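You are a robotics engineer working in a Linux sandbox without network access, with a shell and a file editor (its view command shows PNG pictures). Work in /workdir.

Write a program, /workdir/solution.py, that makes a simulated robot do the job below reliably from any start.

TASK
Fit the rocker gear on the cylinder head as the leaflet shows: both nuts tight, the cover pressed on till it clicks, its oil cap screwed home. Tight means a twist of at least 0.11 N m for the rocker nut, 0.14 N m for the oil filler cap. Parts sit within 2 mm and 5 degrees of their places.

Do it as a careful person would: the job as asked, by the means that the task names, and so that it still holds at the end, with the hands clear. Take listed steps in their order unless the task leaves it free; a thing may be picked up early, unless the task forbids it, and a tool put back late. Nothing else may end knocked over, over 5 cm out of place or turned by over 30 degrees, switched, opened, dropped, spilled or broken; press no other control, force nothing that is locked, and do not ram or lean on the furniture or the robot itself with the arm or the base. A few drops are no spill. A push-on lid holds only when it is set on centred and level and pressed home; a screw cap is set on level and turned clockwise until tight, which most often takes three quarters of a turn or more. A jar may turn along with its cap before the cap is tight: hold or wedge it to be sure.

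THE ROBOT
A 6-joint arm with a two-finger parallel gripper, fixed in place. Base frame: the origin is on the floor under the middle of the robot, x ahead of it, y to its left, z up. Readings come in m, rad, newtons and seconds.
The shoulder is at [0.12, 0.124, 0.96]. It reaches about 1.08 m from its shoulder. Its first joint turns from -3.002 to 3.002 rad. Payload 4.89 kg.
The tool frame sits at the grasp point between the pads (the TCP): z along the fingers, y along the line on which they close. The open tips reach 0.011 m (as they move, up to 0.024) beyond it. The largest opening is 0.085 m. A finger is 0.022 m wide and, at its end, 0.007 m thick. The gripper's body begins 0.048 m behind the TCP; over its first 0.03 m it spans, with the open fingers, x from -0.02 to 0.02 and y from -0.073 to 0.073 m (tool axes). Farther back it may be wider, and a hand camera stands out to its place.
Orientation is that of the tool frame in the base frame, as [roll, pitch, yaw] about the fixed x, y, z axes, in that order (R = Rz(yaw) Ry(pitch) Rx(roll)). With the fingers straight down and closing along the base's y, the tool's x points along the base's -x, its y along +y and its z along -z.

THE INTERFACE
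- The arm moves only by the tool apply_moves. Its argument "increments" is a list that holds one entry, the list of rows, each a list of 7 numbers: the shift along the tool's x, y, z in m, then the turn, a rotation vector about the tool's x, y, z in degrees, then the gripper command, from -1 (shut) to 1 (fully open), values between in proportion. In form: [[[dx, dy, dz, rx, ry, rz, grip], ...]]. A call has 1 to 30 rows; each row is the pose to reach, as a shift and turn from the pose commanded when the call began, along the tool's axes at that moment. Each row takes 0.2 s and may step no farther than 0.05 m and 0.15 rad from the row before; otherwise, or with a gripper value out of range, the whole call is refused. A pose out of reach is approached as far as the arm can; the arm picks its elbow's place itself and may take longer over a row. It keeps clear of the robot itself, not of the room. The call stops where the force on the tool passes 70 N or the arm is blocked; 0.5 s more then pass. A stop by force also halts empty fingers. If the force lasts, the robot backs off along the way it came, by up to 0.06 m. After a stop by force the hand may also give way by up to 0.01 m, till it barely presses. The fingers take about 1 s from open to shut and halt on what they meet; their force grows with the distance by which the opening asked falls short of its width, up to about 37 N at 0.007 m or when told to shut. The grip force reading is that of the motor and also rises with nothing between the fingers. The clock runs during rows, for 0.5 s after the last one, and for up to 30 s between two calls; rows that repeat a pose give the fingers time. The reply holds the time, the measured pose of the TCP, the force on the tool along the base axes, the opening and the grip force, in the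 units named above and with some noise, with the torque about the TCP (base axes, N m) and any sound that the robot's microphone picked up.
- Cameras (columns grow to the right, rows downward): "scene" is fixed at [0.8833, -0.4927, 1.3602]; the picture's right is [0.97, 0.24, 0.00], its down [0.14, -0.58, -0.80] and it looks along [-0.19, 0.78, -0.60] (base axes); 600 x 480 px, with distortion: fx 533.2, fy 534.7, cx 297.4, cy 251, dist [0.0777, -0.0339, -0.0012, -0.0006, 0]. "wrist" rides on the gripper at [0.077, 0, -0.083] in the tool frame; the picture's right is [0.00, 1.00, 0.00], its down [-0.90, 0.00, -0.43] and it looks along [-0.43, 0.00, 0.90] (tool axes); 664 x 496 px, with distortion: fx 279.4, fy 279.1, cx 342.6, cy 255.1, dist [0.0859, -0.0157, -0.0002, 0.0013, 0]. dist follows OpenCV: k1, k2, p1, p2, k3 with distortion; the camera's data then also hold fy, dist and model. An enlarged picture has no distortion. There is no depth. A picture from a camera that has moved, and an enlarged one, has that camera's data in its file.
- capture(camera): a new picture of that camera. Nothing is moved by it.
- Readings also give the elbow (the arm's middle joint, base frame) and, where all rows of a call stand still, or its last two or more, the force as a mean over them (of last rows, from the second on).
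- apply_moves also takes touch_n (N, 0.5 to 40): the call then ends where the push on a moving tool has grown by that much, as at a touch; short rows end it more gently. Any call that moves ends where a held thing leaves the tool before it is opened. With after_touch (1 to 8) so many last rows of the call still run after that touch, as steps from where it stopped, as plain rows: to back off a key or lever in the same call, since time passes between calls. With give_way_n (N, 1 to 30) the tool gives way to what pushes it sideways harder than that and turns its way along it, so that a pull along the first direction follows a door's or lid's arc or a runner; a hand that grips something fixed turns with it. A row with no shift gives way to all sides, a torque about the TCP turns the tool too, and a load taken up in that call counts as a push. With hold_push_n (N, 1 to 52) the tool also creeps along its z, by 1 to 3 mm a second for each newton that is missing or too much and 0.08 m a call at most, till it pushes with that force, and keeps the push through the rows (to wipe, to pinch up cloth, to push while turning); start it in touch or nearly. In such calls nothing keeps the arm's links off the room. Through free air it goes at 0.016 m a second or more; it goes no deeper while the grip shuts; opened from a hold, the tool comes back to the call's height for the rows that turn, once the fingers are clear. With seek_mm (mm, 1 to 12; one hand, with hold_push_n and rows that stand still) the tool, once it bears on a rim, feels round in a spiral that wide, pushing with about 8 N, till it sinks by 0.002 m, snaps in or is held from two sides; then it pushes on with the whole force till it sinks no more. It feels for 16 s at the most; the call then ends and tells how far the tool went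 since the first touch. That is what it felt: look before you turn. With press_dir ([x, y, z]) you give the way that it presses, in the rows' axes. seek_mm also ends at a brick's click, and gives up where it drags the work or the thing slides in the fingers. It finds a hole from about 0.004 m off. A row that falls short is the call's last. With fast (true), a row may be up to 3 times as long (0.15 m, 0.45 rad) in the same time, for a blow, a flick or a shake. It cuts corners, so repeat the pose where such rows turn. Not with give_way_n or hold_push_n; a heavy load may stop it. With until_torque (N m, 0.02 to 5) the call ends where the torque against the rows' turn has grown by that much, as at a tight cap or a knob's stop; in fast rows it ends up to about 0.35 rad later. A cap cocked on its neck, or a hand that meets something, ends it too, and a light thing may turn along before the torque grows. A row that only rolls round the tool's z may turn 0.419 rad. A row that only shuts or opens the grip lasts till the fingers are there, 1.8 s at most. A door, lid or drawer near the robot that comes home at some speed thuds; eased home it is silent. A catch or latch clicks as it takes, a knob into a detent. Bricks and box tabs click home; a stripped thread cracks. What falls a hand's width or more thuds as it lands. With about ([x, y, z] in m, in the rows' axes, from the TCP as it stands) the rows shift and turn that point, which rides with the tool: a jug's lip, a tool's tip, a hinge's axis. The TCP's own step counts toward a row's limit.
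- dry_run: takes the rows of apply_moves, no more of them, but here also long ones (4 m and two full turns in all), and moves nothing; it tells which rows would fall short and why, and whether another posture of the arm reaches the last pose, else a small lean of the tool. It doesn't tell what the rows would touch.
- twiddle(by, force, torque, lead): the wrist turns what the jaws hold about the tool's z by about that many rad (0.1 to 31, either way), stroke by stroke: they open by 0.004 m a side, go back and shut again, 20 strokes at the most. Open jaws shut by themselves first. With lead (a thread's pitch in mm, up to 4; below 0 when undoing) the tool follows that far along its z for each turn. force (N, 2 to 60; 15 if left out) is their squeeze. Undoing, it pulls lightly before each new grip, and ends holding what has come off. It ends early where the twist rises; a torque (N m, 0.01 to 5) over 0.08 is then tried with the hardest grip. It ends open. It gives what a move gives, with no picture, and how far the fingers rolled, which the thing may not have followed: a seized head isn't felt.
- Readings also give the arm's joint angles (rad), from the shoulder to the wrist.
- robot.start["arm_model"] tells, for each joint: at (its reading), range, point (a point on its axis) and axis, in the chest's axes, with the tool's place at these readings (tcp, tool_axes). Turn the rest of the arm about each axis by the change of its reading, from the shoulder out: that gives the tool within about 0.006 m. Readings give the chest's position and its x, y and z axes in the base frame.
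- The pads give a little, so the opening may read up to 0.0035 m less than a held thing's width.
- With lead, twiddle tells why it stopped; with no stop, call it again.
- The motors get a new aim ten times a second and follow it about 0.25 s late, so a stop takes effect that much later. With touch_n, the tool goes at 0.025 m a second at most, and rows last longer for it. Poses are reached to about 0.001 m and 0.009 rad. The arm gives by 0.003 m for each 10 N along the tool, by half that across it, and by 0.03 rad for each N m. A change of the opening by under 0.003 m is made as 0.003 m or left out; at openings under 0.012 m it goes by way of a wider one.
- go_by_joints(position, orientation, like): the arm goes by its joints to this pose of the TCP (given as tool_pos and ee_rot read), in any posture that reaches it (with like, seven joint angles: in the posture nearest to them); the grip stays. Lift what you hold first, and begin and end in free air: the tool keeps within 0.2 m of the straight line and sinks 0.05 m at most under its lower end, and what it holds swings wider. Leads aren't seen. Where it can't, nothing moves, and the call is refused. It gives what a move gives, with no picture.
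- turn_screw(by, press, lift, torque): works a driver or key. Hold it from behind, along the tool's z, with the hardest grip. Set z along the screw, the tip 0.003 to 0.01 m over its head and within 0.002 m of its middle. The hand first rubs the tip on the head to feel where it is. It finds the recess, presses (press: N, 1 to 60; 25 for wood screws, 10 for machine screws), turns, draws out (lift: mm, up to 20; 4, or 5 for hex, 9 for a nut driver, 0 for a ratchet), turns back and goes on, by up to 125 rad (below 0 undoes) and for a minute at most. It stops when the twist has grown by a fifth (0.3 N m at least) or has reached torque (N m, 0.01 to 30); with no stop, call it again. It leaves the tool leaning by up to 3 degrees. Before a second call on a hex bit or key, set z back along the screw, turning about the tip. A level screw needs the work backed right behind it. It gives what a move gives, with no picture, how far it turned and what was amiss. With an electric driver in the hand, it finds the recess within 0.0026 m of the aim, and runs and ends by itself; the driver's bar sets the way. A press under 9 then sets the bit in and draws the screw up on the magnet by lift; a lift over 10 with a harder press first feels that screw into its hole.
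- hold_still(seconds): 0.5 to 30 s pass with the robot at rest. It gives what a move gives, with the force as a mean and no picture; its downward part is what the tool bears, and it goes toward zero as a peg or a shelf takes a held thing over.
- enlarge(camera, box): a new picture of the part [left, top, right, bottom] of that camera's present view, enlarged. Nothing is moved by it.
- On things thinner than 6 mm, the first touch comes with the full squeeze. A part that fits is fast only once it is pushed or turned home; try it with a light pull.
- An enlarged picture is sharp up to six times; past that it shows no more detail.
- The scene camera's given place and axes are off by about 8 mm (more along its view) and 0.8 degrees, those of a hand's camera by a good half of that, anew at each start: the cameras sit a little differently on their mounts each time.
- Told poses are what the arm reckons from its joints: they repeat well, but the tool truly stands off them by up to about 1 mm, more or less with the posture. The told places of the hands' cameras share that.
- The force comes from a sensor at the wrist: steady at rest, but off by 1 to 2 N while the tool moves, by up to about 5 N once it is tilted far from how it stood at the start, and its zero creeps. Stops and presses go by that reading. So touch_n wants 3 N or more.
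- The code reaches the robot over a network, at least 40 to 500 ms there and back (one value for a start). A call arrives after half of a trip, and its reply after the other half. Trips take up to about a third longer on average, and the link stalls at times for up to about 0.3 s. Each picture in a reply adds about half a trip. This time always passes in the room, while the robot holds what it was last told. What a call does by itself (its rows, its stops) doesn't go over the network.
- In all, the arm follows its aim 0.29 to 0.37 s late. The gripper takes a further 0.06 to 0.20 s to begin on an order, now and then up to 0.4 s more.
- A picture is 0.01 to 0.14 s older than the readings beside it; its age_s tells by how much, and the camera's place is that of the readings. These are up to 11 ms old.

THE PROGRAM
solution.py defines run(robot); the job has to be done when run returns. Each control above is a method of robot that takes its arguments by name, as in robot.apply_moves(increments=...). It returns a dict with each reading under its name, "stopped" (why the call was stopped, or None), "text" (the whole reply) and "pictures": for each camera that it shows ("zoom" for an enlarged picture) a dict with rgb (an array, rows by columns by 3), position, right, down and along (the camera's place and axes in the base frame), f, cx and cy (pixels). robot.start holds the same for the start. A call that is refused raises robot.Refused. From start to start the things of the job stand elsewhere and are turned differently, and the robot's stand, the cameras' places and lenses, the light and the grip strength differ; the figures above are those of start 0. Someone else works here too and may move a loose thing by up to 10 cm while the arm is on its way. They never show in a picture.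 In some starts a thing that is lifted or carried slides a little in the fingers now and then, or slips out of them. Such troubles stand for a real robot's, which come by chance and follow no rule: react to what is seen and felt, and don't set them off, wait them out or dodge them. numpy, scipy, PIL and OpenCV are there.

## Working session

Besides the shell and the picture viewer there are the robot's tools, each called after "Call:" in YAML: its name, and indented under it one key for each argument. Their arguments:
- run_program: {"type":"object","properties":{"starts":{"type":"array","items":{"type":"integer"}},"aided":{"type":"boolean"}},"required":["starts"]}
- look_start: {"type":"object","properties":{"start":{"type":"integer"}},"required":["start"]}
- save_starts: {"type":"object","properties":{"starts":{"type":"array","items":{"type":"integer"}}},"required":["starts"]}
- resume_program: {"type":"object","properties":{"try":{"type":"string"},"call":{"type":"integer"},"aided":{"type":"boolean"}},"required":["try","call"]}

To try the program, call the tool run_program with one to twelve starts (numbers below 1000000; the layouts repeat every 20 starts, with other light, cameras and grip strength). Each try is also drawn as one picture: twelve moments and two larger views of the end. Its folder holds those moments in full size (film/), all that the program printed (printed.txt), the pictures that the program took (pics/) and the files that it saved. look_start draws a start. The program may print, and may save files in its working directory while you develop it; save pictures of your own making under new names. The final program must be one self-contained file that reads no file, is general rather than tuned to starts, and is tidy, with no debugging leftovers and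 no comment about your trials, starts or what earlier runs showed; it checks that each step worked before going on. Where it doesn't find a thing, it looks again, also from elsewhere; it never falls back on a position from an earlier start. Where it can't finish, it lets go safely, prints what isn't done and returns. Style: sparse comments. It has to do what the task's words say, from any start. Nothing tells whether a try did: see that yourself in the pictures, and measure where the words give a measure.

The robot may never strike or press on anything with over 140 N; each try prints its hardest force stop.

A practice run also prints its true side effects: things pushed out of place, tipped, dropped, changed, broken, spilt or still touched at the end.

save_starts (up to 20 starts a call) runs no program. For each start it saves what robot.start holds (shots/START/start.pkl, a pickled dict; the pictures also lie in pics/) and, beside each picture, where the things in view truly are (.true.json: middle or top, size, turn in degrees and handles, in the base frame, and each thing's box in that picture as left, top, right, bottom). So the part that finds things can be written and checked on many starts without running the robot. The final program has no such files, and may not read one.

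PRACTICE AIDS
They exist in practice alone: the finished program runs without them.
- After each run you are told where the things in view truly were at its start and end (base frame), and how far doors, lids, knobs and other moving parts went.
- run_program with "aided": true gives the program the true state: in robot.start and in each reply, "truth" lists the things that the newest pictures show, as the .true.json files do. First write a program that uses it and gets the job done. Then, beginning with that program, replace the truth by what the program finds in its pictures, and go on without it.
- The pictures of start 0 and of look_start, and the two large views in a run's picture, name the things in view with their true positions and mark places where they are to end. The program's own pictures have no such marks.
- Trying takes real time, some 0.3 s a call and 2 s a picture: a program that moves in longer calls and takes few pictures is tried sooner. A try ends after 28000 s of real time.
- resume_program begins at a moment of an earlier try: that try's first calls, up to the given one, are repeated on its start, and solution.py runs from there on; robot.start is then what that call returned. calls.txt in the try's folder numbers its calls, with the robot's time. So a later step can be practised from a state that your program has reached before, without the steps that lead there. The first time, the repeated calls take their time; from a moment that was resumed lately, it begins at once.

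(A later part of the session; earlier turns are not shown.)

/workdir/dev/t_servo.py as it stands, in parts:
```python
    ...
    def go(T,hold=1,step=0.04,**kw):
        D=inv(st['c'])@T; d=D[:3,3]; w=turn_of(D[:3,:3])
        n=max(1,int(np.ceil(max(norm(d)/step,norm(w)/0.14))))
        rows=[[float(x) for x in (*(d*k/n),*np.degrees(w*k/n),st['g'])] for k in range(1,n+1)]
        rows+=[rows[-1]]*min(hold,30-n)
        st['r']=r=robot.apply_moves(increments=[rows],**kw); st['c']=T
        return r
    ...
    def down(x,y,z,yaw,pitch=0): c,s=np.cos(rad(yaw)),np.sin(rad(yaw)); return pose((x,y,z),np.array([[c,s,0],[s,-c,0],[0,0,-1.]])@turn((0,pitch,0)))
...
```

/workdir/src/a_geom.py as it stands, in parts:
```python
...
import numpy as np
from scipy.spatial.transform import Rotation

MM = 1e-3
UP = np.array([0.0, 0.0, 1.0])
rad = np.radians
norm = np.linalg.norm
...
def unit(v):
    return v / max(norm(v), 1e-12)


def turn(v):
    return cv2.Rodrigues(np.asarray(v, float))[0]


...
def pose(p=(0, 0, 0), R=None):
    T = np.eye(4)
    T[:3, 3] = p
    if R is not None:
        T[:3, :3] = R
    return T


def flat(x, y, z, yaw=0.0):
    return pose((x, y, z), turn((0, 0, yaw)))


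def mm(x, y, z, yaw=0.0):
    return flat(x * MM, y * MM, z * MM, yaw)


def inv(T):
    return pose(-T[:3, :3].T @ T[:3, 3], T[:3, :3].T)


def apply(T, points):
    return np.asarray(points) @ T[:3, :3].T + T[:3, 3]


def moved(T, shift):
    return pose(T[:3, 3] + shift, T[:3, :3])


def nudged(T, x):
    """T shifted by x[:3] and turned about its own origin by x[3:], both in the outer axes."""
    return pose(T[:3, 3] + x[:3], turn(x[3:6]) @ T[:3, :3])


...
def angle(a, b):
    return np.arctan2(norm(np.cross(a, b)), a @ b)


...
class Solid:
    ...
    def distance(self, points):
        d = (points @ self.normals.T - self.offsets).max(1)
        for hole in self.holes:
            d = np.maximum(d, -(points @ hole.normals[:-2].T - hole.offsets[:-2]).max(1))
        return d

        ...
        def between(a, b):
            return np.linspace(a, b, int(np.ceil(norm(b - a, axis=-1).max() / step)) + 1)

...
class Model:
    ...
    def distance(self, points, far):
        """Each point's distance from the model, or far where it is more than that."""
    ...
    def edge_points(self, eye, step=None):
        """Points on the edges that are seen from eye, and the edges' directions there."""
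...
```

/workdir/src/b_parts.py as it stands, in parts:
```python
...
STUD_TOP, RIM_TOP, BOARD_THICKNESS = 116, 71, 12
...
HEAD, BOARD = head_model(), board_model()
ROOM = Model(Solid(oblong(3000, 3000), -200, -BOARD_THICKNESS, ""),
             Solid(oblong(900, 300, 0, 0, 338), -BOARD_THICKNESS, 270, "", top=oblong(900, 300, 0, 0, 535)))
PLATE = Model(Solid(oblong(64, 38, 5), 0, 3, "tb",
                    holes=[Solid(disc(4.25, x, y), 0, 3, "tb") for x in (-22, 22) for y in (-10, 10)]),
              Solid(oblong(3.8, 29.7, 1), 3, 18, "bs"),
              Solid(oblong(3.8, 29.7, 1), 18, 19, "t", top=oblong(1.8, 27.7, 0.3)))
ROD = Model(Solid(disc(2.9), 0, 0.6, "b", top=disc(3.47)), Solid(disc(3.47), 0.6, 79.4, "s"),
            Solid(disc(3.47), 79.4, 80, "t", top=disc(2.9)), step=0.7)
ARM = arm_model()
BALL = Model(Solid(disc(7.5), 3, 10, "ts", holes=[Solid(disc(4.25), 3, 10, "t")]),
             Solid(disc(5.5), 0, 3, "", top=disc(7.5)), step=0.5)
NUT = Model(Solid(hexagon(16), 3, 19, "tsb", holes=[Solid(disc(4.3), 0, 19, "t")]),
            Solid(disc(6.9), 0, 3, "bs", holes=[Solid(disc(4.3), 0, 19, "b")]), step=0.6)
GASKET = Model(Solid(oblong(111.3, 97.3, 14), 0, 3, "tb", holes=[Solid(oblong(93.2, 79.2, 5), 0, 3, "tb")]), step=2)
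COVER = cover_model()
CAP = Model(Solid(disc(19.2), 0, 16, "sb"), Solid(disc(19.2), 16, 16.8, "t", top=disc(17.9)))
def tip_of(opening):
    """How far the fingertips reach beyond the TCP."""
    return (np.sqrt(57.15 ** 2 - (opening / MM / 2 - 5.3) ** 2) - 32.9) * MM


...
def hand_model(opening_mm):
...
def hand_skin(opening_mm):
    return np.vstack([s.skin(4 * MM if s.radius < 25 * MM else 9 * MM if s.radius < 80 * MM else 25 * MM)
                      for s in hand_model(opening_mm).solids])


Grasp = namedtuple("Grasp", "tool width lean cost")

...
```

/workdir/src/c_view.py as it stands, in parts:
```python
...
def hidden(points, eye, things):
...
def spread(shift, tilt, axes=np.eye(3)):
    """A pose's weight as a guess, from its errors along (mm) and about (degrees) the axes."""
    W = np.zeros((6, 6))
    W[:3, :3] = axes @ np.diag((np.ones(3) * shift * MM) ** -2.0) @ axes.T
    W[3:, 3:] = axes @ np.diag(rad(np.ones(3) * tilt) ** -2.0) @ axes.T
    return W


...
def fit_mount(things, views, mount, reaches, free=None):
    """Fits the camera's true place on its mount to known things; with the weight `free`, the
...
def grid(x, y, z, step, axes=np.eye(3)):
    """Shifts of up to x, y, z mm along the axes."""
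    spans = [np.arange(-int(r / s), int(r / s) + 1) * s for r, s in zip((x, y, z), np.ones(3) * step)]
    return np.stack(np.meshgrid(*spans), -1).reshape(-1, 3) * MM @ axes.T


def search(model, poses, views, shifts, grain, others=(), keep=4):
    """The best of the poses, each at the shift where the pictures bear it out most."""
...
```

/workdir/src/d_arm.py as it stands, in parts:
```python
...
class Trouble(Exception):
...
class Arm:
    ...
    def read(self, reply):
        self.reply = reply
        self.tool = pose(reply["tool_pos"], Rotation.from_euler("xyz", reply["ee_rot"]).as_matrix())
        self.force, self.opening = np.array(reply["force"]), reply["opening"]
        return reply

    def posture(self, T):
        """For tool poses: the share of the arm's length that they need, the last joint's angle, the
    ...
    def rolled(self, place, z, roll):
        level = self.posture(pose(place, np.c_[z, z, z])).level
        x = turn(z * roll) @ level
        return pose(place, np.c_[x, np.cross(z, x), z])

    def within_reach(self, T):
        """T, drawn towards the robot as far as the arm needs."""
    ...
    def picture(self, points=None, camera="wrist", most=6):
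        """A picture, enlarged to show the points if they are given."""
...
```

View /tmp/a.png

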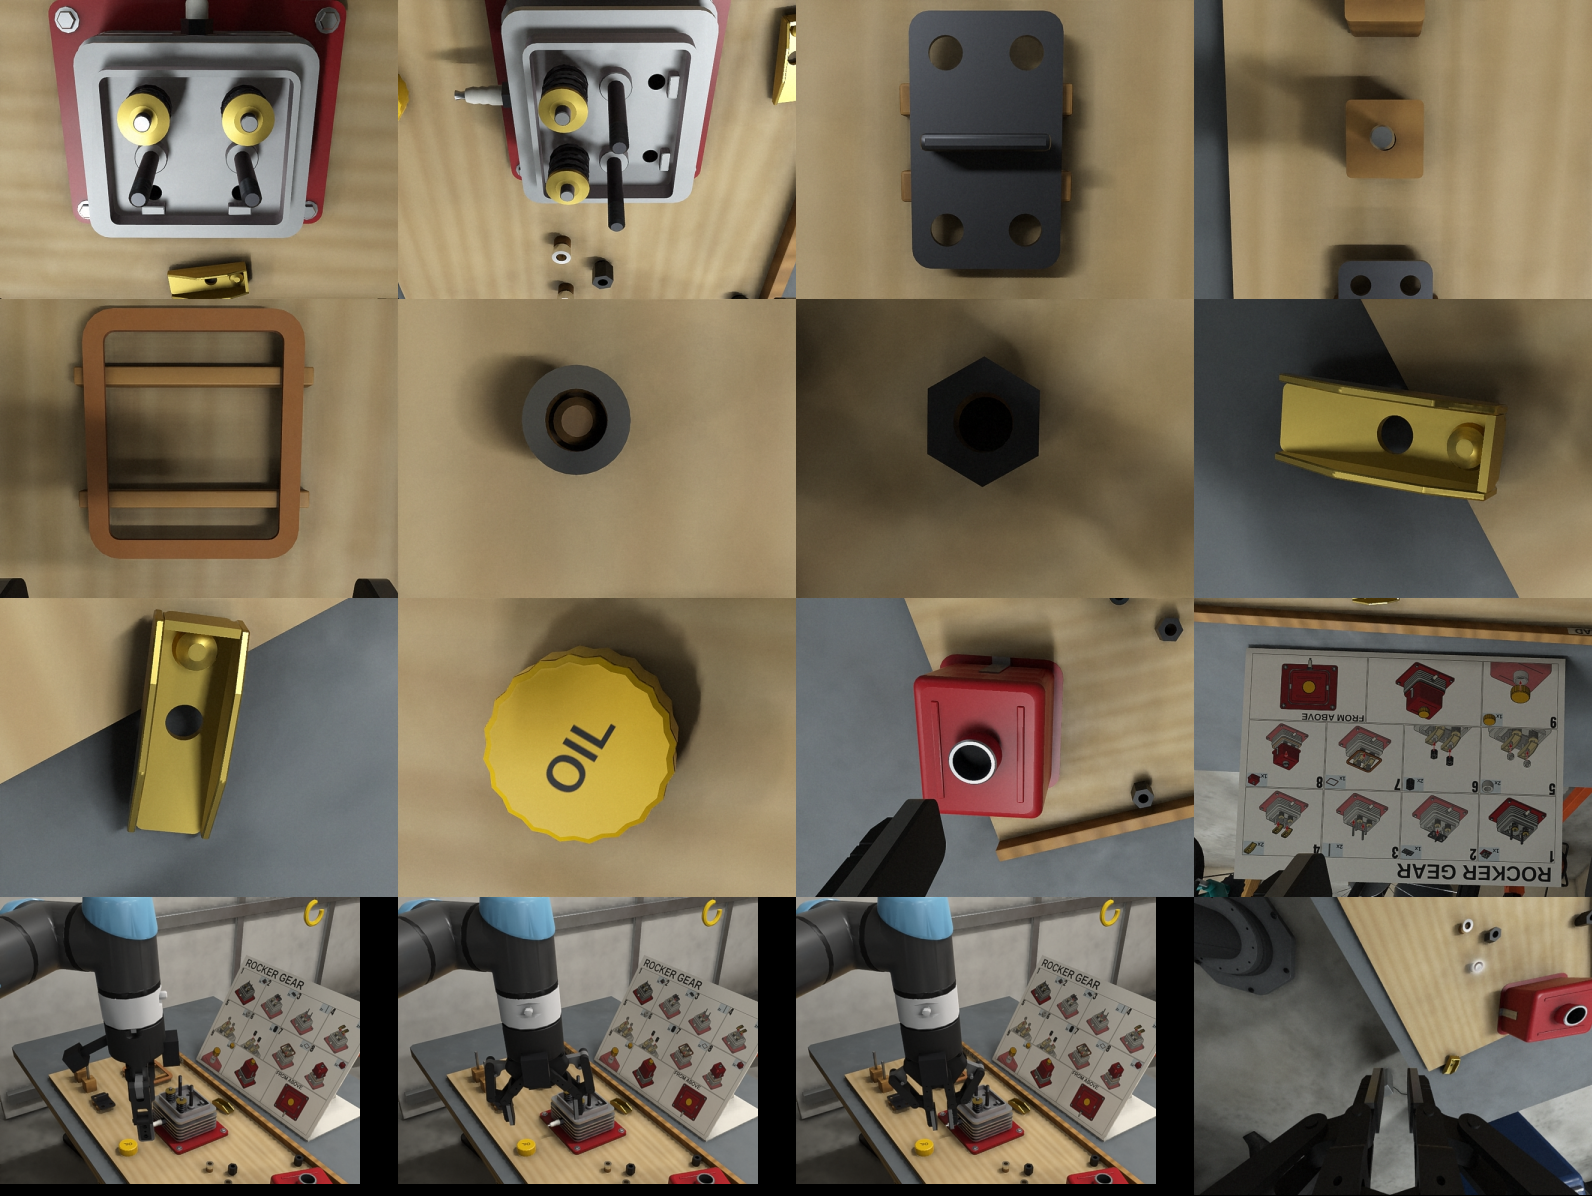

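View /tmp/all_scene.png

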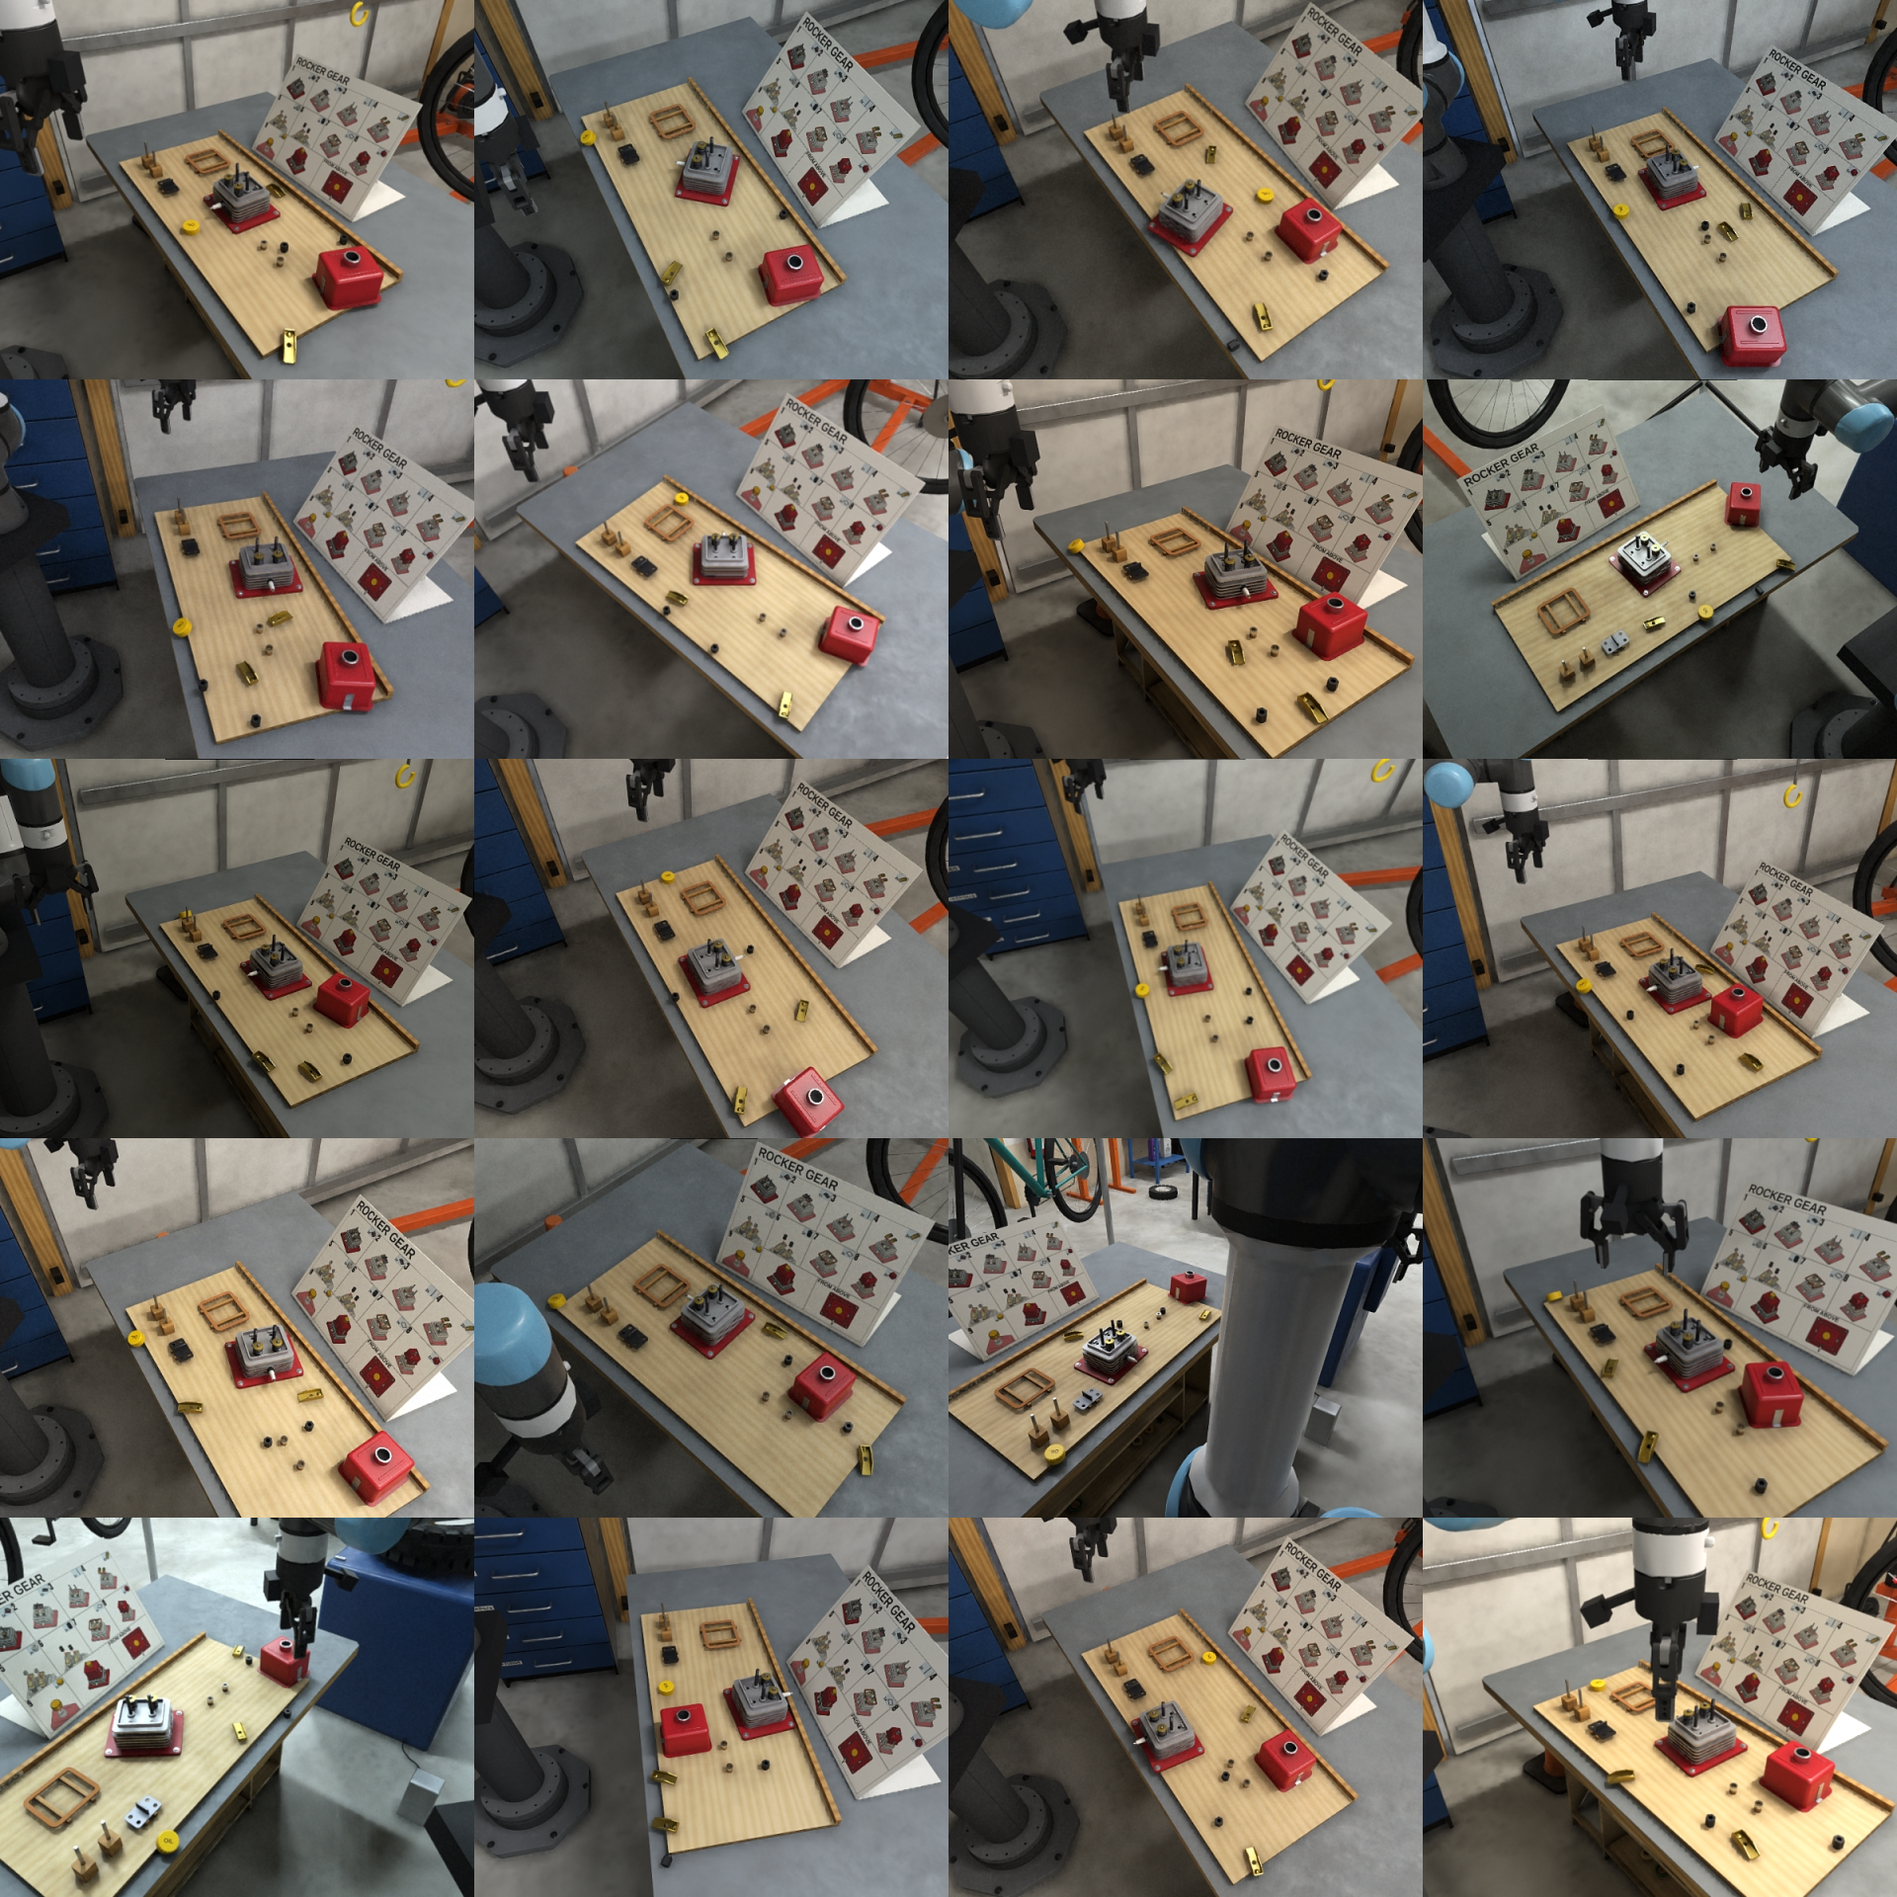

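```bash
cd /workdir; python3 - <<'E'
import re
s=open('src/b_parts.py').read()
i=s.index('Grasp = namedtuple')
s=s[:i]+'''Grasp = namedtuple("Grasp", "tool width square cost")


def grasps(point, lines, width, depths, cost=0.0, leans=range(-170, 181, 10), sides=(0,)):
    """Tool poses in a part's frame. The pads close on point along each line (a heading in degrees,
    or a direction), lean about it, reach depth beyond the point and stand to one side of it."""
    found = []
    for line in lines:
        across = np.array([np.cos(rad(line)), np.sin(rad(line)), 0] if np.isscalar(line) else line, float)
        straight = -UP if abs(across[2]) < 0.9 else np.array([0.0, 1.0, 0.0])
        for lean in leans:
            along = turn(across * rad(lean)) @ straight
            axes = np.c_[np.cross(across, along), across, along]
            for k, depth in enumerate(depths):
                for side in sides:
                    place = np.array(point) * MM + axes @ (side * MM, 0, depth * MM - tip_of(width * MM))
                    found.append(Grasp(pose(place, axes), width * MM, along[2] < -0.9999 and not side,
                                       cost + 0.3 * k + 0.05 * abs(side) + min(abs(lean), 50) / 60))
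    return found


class Kind:
    """turns: how often the part repeats about its axis, 0 if it is round. rests: the turns (degrees)
    that lay it on a side or upside down."""

    def __init__(self, name, model, turns, grips, rests=(), screwed=False):
        self.name, self.model, self.turns, self.grasps, self.screwed = name, model, turns, grips, screwed
        self.rests = [turn(rad(r)) for r in ((0, 0, 0),) + tuple(rests)]
        self.tools = np.array([g.tool for g in grips])
        self.costs = np.array([g.cost for g in grips])


ALL_ROUND, ENDWAYS = range(0, 360, 15), [(0, 0, 1), (0, 0, -1)]
ON_SIDE, UPSIDE_DOWN = (90, 0, 0), (180, 0, 0)
LEANING = [a for a in range(-170, 181, 10) if a]
GUIDE_PLATE = Kind("guide plate", PLATE, 2, [g for y in (-8, -5, 5, 8) for g in
                                             grasps((0, y, 13), (0, 180), 3.8, (5, 2), abs(y) / 30)])
PUSHROD = Kind("pushrod", ROD, 0, grasps((0, 0, 72), ALL_ROUND, 7, (4, 2)), [ON_SIDE])
ROCKER_ARM = Kind("rocker arm", ARM, 1, [g for y in (0, -7, 7, -14, 14)
                                         for g in grasps((0, y, 10), (0, 180), 20, (5, 2, 0), abs(y) / 20)])
PIVOT_BALL = Kind("pivot ball", BALL, 0, grasps((0, 0, 7), ALL_ROUND, 15, (2.5,)))
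ROCKER_NUT = Kind("rocker nut", NUT, 6, grasps((0, 0, 12), range(30, 360, 60), 16, (5, 2, 0))
                  + grasps((0, 0, 12), range(0, 360, 60), 18.4, (3, 1, -1), 1.0, LEANING, (-3, 0, 3))
                  + grasps((0, 0, 9.5), ENDWAYS, 19, (4, 0, -3), 1.0, range(0, 360, 15), (-6, 0, 6)),
                  [ON_SIDE, UPSIDE_DOWN], screwed=True)
CORK_GASKET = Kind("gasket", GASKET, 2, [g for y in (-44.1, 44.1)
                                         for g in grasps((0, y, 1.5), (90, 270), 9, (1.5,), 0, [0])])
ROCKER_COVER = Kind("rocker cover", COVER, 2, grasps((0, 0, 78), ALL_ROUND, 29.8, (6, 4, 2), 0, range(-40, 41, 5)))
OIL_CAP = Kind("oil cap", CAP, 0, grasps((0, 0, 10), ALL_ROUND, 38.6, (5, 2, 0)), [UPSIDE_DOWN], screwed=True)

# entry: the height over the seat at which the part meets the head; release: where it is let go
Step = namedtuple("Step", "kind seat entry release")
STEPS = [Step(GUIDE_PLATE, mm(0, 13, 66), 50 * MM, 0),
         *[Step(PUSHROD, mm(x, 23, 15), 54 * MM, 0) for x in (-22, 22)],
         *[Step(ROCKER_ARM, mm(x, 3, 94), 19 * MM, 0) for x in (-22, 22)],
         *[Step(PIVOT_BALL, mm(x, 3, 99), 17 * MM, 8.5 * MM) for x in (-22, 22)],
         *[Step(ROCKER_NUT, mm(x, 3, 109), 7 * MM, 0) for x in (-22, 22)],
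         Step(CORK_GASKET, mm(0, 0, 60), 11 * MM, 13 * MM),
         Step(ROCKER_COVER, mm(0, 0, 63), 8 * MM, 0),
         Step(OIL_CAP, mm(0, 0, 133), 14 * MM, 0)]
ON_STANDS = [(GUIDE_PLATE, mm(-165, -105, 10)), (CORK_GASKET, mm(-225, 45, 10)),
             (PUSHROD, mm(-300, -105, 0)), (PUSHROD, mm(-245, -105, 0)),
             (PIVOT_BALL, mm(150, -20, 8)), (PIVOT_BALL, mm(210, -20, 8))]
'''
open('src/b_parts.py','w').write(s)
E
cat > src/e_bench.py <<'E'


# ---------------------------------------------------------------- the bench and the ways about it

class Thing:
    def __init__(self, kind, T):
        self.kind, self.model, self.T = kind, kind.model, T
        self.fitted = False

    @property
    def middle(self):
        return apply(self.T, self.model.middle)


Plan = namedtuple("Plan", "grasp pick goal spare")


def clearance(points, solids, slack=0.0, far=0.03):
    centre = points.mean(0)
    radius = norm(points - centre, axis=1).max()
    least = far
    for model, T in solids:
        if norm(apply(T, model.middle) - centre) < radius + model.radius + far:
            least = min(least, (model.distance(apply(inv(T), points), far + np.max(slack)) - slack).min())
    return least


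def way_up(tool):
    """The steepest way out of a grasp that keeps the pads in their planes."""
    return unit(UP - tool[:3, 1] * tool[2, 1])


def lowest(model, T):
    return apply(T, model.corners)[:, 2].min()


def stood(model, R, place):
    """The model turned by R, its middle over place and its lowest point on it."""
    T = pose(place - R @ model.middle, R)
    return moved(T, UP * (place[2] - lowest(model, T)))


def spun(T, count):
    return [T @ flat(0, 0, 0, 2 * np.pi * k / count) for k in range(count)]


class Bench:
    def __init__(self, robot):
        self.arm = Arm(robot)
        self.board = self.head = None
        self.things = []
        self.held = self.in_hand = None

    def solids(self, *without):
        fixed = [(ROOM, self.board), (BOARD, self.board), (HEAD, self.head)]
        parts = [(t.model, t.T) for t in self.things if t is not self.held and t not in without]
        return [(model, T) for model, T in fixed + parts if T is not None]

    def room(self, tool, opening, solids):
        """The hand's and the wrist's clearance; more is asked of them the farther from the fingertips."""
        skin = hand_skin(round(opening / MM))
        slack = 0.06 * np.maximum(-skin[:, 2] - 0.01, 0)
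        return min(clearance(apply(tool, skin), solids, slack),
                   clearance(self.arm.posture(tool).joints, solids[:1], 0.07))

    def room_to_grip(self, tool, width, spare, solids):
        rise = way_up(tool)
        least = self.room(tool, width, solids)
        for height in (0, 0.008, 0.02, 0.04):
            if least > 0:
                least = min(least, self.room(moved(tool, rise * height), width + 2 * spare, solids) + height / 10)
        return least

    def travel(self, goal):
        """Goes to a pose in free air, over whatever stands between."""
        arm, solids = self.arm, self.solids()
        start = arm.aim
        load = apply(self.in_hand, self.held.model.corners) if self.held else np.zeros((1, 3))

        def clear(T):
            return self.room(T, arm.opening, solids) > 0.012 and clearance(apply(T, load), solids) > 0.012

        for level in max(start[2, 3], goal[2, 3]) + np.arange(0, 0.3, 0.015):
            a, b = (moved(T, UP * (level - T[2, 3])) for T in (start, goal))
            if all(clear(arm.within_reach(T)) for T in arm.line(a, b, 0.012)):
                break
        arm.go(a, b, goal)

    def plan(self, thing, goals, lift, square=False):
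        """The best grasp that suits the part both where it lies and at one of the goals."""
        arm, kind = self.arm, thing.kind
        solids = self.solids(thing)

        def strain(tools, rise):
            raised = tools.copy()
            raised[..., 2, 3] += rise
            return np.maximum(arm.strain(tools), arm.strain(raised))

        picks = thing.T @ kind.tools
        first = kind.costs + strain(picks, 0.04)
        if square:
            first[[not g.square for g in kind.grasps]] = np.inf
        usable = np.flatnonzero(np.isfinite(first))
        costs = first[usable, None] + strain(np.array(goals)[None] @ kind.tools[usable, None], lift)
        at_pick, best, least, tried = {}, None, np.inf, 0
        for index in np.argsort(costs, axis=None):
            row, column = divmod(index, len(goals))
            if costs[row, column] >= least or tried > (150 if best else 1500):
                break
            grasp, pick = kind.grasps[usable[row]], picks[usable[row]]
            if row not in at_pick:
                tried += 1
                at_pick[row] = max((min(self.room_to_grip(pick, grasp.width, spare, solids), 0.7 * spare), spare)
                                   for spare in (0.008, 0.004))
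            room, spare = at_pick[row]
            if room < 0.0008:
                continue
            tried += 1
            room = min(room, self.room_to_grip(goals[column] @ grasp.tool, grasp.width, 0.004, solids))
            cost = costs[row, column] + 500 * max(0.003 - room, 0)
            if room >= 0.0008 and cost < least:
                best, least = Plan(grasp, pick, goals[column], spare), cost
        return best

    def free_spots(self, thing):
        """Places on the board with room all round, the handiest first."""
        spots = apply(self.board, grid(300, 120, 0, 20))
        solids = self.solids(thing)[2:]
        stands = np.vstack([apply(self.board, s.low) for s in BOARD.solids[2:]]
                           + [apply(T, model.corners) for model, T in solids])
        room = norm(spots[:, None, :2] - stands[:, :2], axis=2).min(1) - thing.model.radius
        cost = (15 * np.maximum(0.1 - room, 0) + norm(spots - thing.middle, axis=1)
                + 4 * np.maximum(np.abs(norm((spots - self.arm.base)[:, :2], axis=1) - 0.66) - 0.1, 0))
        chosen = []
        for k in np.argsort(cost):
            if room[k] > 0.015 and all(norm(spots[k] - spot) > 0.08 for spot in chosen):
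                chosen.append(spots[k])
        return chosen[:4]
E
cat > src/f_look.py <<'E'


# ---------------------------------------------------------------- looking

def surround(model, T, margin):
    return (apply(T, model.corners)[:, None] + grid(1, 1, 1, 1) / MM * margin).reshape(-1, 3)


def best_fit(model, found, views, W=FREE, others=()):
    return max((fit(model, T, views, W, others, (3, 2, 1.4, 1, 0.7, 0.5, 0.4)) for _, T in found),
               key=lambda f: f.quality)


class Lookout(Bench):
    def viewpoint(self, model, T, distance, earlier=(), others=None):
        """A tool pose from which the model is well seen, and from another side than before."""
        arm, solids = self.arm, self.solids()
        others = solids if others is None else others
        middle = apply(T, model.middle)
        outward = unit((middle - arm.base) * (1, 1, 0))
        roll_now = arm.posture(arm.aim).roll
        options = []
        for lean in rad((0, 20, 35)):
            for roll in rad(np.arange(-150, 151, 30)):
                R = arm.rolled(middle, outward * np.sin(lean) - UP * np.cos(lean), roll)[:3, :3]
                for slant in rad((5, 25, 38)):
                    ray = R @ (-np.sin(slant), 0, np.cos(slant))
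                    apart = min([angle(ray, middle - view.eye) for view in earlier], default=1.0)
                    for farther in (0, 0.04, 0.09):
                        tool = pose(middle - (distance + farther) * ray - R @ CAMERA[:3, 3], R)
                        cost = (arm.strain(tool) + 0.15 * abs(roll - roll_now) + 4 * max(0.75 - apart, 0)
                                + 10 * farther + abs(angle(ray, -UP) - 0.45))
                        options.append((float(cost), tool))
        best, least = None, np.inf
        for cost, tool in sorted(options, key=lambda o: o[0]):
            if cost >= least:
                break
            if self.room(tool, arm.opening, solids) > 0.02:
                eye = (tool @ CAMERA)[:3, 3]
                points = apply(T, model.edge_points(apply(inv(T), eye), model.length.sum() / 120)[0])
                cost += 4 * hidden(points, eye, others + [(hand_model(round(arm.opening / MM)), tool)]).mean()
                if cost < least:
                    best, least = tool, cost
        if best is None:
            raise Trouble("there is nowhere to look from")
        return best

    def look(self, thing, earlier=(), margin=0.008, distance=0.22):
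        self.travel(self.viewpoint(thing.model, thing.T, distance, earlier, self.solids(thing)))
        return self.arm.picture(surround(thing.model, thing.T, margin))

    def calibrate(self):
        """Finds the head, and the hand camera's true place, from views all round the head."""
        arm, views, seen = self.arm, [], []
        for roll, slant in ((0, 25), (-75, 35), (-150, 15), (0, 0), (75, 35), (150, 20)):
            middle = apply(self.head, np.array([0, 0, 0.07]))
            R = arm.rolled(middle, -UP, rad(roll))[:3, :3]
            ray = R @ (-np.sin(rad(slant)), 0, np.cos(rad(slant)))
            self.travel(arm.within_reach(pose(middle - (0.22 if views else 0.27) * ray - R @ CAMERA[:3, 3], R)))
            view = arm.picture(surround(HEAD, self.head, 0.005 if views else 0.03))
            reach, turns = (12, (0,)) if views else (40, range(-9, 10, 3))
            found = search(HEAD, [self.head @ flat(0, 0, 0, rad(a)) for a in turns], [view],
                           grid(reach, reach, 0, 1.5), 2.0, keep=2)
            found = best_fit(HEAD, found, [view], spread(20, (1, 1, 5)))
            if found.quality > 0.4:
                self.head = found.T
                views.append(view)
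                seen.append(apply(inv(view.told) @ found.T, HEAD.corners[::20]))
        if len(views) < 4:
            raise Trouble("the cylinder head can't be made out")

        def misfit(x):
            mount, head = nudged(np.eye(4), x[:6]), nudged(self.head, x[6:])
            return np.r_[np.ravel([apply(v.told @ mount, s) - apply(head, HEAD.corners[::20])
                                   for v, s in zip(views, seen)]), 0.5 * x[:6]]

        x = least_squares(misfit, np.zeros(12)).x
        arm.mount, self.head, quality = fit_mount([(HEAD, nudged(self.head, x[6:]))], views, nudged(np.eye(4), x[:6]),
                                                  (2, 1.4, 1, 0.7, 0.5, 0.4, 0.4, 0.3), spread(20, (0.2, 0.2, 5)))
        if np.median(quality) < 0.4:
            raise Trouble("the hand camera can't be calibrated")

    def restings(self, kind, place, rests):
        """The poses in which a part may lie about there, on the board, the table or over the edge."""
        x, y, _ = apply(inv(self.board), place)
        beyond = np.abs((x, y)) - BOARD.solids[0].most[:2]
        reach = kind.model.radius + 0.012
        levels = [(np.eye(3), z) for z, possible in ((0, beyond.max() < 0.012), (-BOARD_THICKNESS * MM, beyond.max() > -0.008))
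                  if possible]
        for k in (0, 1):
            if abs(beyond[k]) < reach and beyond[1 - k] < reach:
                outward = self.board[:3, k] * np.sign((x, y)[k])
                steepest = min(np.arcsin(min(BOARD_THICKNESS * MM / (0.8 * kind.model.radius), 1)), rad(40))
                levels += [(turn(np.cross(UP, outward) * a), -BOARD_THICKNESS * MM)
                           for a in np.linspace(0, steepest, int(steepest / rad(11)) + 2)[1:]]
        poses = []
        for rest in rests:
            turns = kind.turns if abs(rest[2, 2]) > 0.99 else 1
            yaws = np.arange(0, 360 / turns, 7.5 if kind.model.radius > 0.05 else 12) if turns else [0]
            poses += [stood(kind.model, tip @ turn((0, 0, rad(yaw))) @ rest, np.r_[place[:2], self.board[2, 3] + z])
                      for tip, z in levels for yaw in yaws]
        return poses

    def locate(self, thing):
        """Measures a part's pose from two sides. Returns whether it is about where it was."""
        model, others = thing.model, self.solids(thing)[1:]
        views = [self.look(thing, margin=0.016)]
        poses = [thing.T] + self.restings(thing.kind, thing.middle, thing.kind.rests)
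        found = best_fit(model, search(model, poses, views, grid(12, 12, 0, 1), 1.0, others, 5), views,
                         spread((5, 5, 2), 10), others)
        if found.quality < 0.3:
            return False
        thing.T = found.T
        views.append(self.look(thing, views))
        sight = unit(thing.middle - views[0].eye)
        found = search(model, [thing.T], views[1:], np.arange(-14, 14.1, 0.5)[:, None] * sight * MM, 0.7, others)
        found = best_fit(model, found, views, spread(5, 10), others)
        thing.T = found.T
        return found.quality > 0.35
E
sed -i 's/^from scipy.spatial.transform import Rotation/from scipy.optimize import least_squares\nfrom scipy.spatial.transform import Rotation/' src/a_geom.py
python3 - <<'E'
import pickle
L=pickle.load(open('/workdir/runs/004_start0/log.pkl','rb'))
print({k:(v if k!='rgb' else v.shape) for k,v in L[1]['pic'].items()})
E
cat runs/005_start0/calls.txt | head -5; ls runs/005_start0; grep -n "touch\|stopped" runs/005_start0/printed.txt | head
```

```text
{'position': array([0.6544, 0.2595, 1.0197]), 'right': array([-7.089e-01,  7.053e-01, -6.000e-04]), 'down': array([0.6372, 0.6408, 0.4282]), 'along': array([ 0.3024,  0.3031, -0.9037]), 'f': 792.3, 'cx': 336.8, 'cy': 361.1, 'age_s': 0.03, 'rgb': (498, 664, 3)}
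1 2.7 s apply_moves
2 4.3 s hold_still
3 5.8 s hold_still
4 7.4 s hold_still
5 8.9 s hold_still
calls.txt
film
film.png
log.pkl
pics
printed.txt
solution.py
31:touch 45.4 [ 0.4   0.3   5.8  -0.02  0.11 -0.03] [-0.1, 0.4, 1.6] 0.0853 0.2 stopped in row 13: the force on the tool changed by as much as was asked; the commanded pose now lies on the row's line, as far along as the tool got
32:  tip 1 0.0853 0.010800000000000032  the tool's z of: [2.967, -2.967]|chest position: [0.0001, -0.0, 0.9598]|chest axes: [[1.0, 0.0, 0.0], [0.0, 1.0, 0.0], [0.0, 0.0, 1.0]]|stopped in row 13: the force on the tool changed by as much as was asked;
36:touch 53.9 [ 0.7  -0.7  14.7  -0.02  0.   -0.03] [-0.1, 0.1, 1.3] 0.0552 0.1 stopped in row 13: the force on the tool changed by as much as was asked; the commanded pose now lies on the row's line, as far along as the tool got
37:  tip 0.3 0.0552 0.01970000000000005 the tool's z of: [2.967, -2.967]|chest position: [0.0001, -0.0, 0.9598]|chest axes: [[1.0, 0.0, 0.0], [0.0, 1.0, 0.0], [0.0, 0.0, 1.0]]|stopped in row 13: the force on the tool changed by as much as was asked; 
41:touch 61.4 [-0.4   0.3  17.   -0.02  0.11 -0.03] [-0.4, -0.1, 1.4] 0.0425 0.0 stopped in row 7: the force on the tool changed by as much as was asked; the commanded pose now lies on the row's line, as far along as the tool got
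42:  tip 0 0.0425 0.02200000000000002 he tool's z of: [2.967, -2.967]|chest position: [0.0001, -0.0, 0.9598]|chest axes: [[1.0, 0.0, 0.0], [0.0, 1.0, 0.0], [0.0, 0.0, 1.0]]|stopped in row 7: the force on the tool changed by as much as was asked; th
46:touch 70.6 [ 0.8  -0.3   7.9  -0.02  0.   -0.03] [-0.2, 0.3, 1.4] 0.0211 0.1 stopped in row 17: the force on the tool changed by as much as was asked; the commanded pose now lies on the row's line, as far along as the tool got
47:  tip -0.5 0.0211 0.023900000000000032 the tool's z of: [2.967, -2.967]|chest position: [0.0001, -0.0, 0.9598]|chest axes: [[1.0, 0.0, 0.0], [0.0, 1.0, 0.0], [0.0, 0.0, 1.0]]|stopped in row 17: the force on the tool changed by as much as was asked; 
51:touch 77.2 [-0.6  -0.3  18.7  -0.02  0.   -0.03] [-0.2, 0.1, 0.7] 0.0 0.1 stopped in row 4: the force on the tool changed by as much as was asked; the commanded pose now lies on the row's line, as far along as the tool got
52:  tip -0.9 0.0 0.023700000000000054 t the tool's z of: [2.967, -2.967]|chest position: [0.0001, -0.0, 0.9598]|chest axes: [[1.0, 0.0, 0.0], [0.0, 1.0, 0.0], [0.0, 0.0, 1.0]]|stopped in row 4: the force on the tool changed by as much as was asked;
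```

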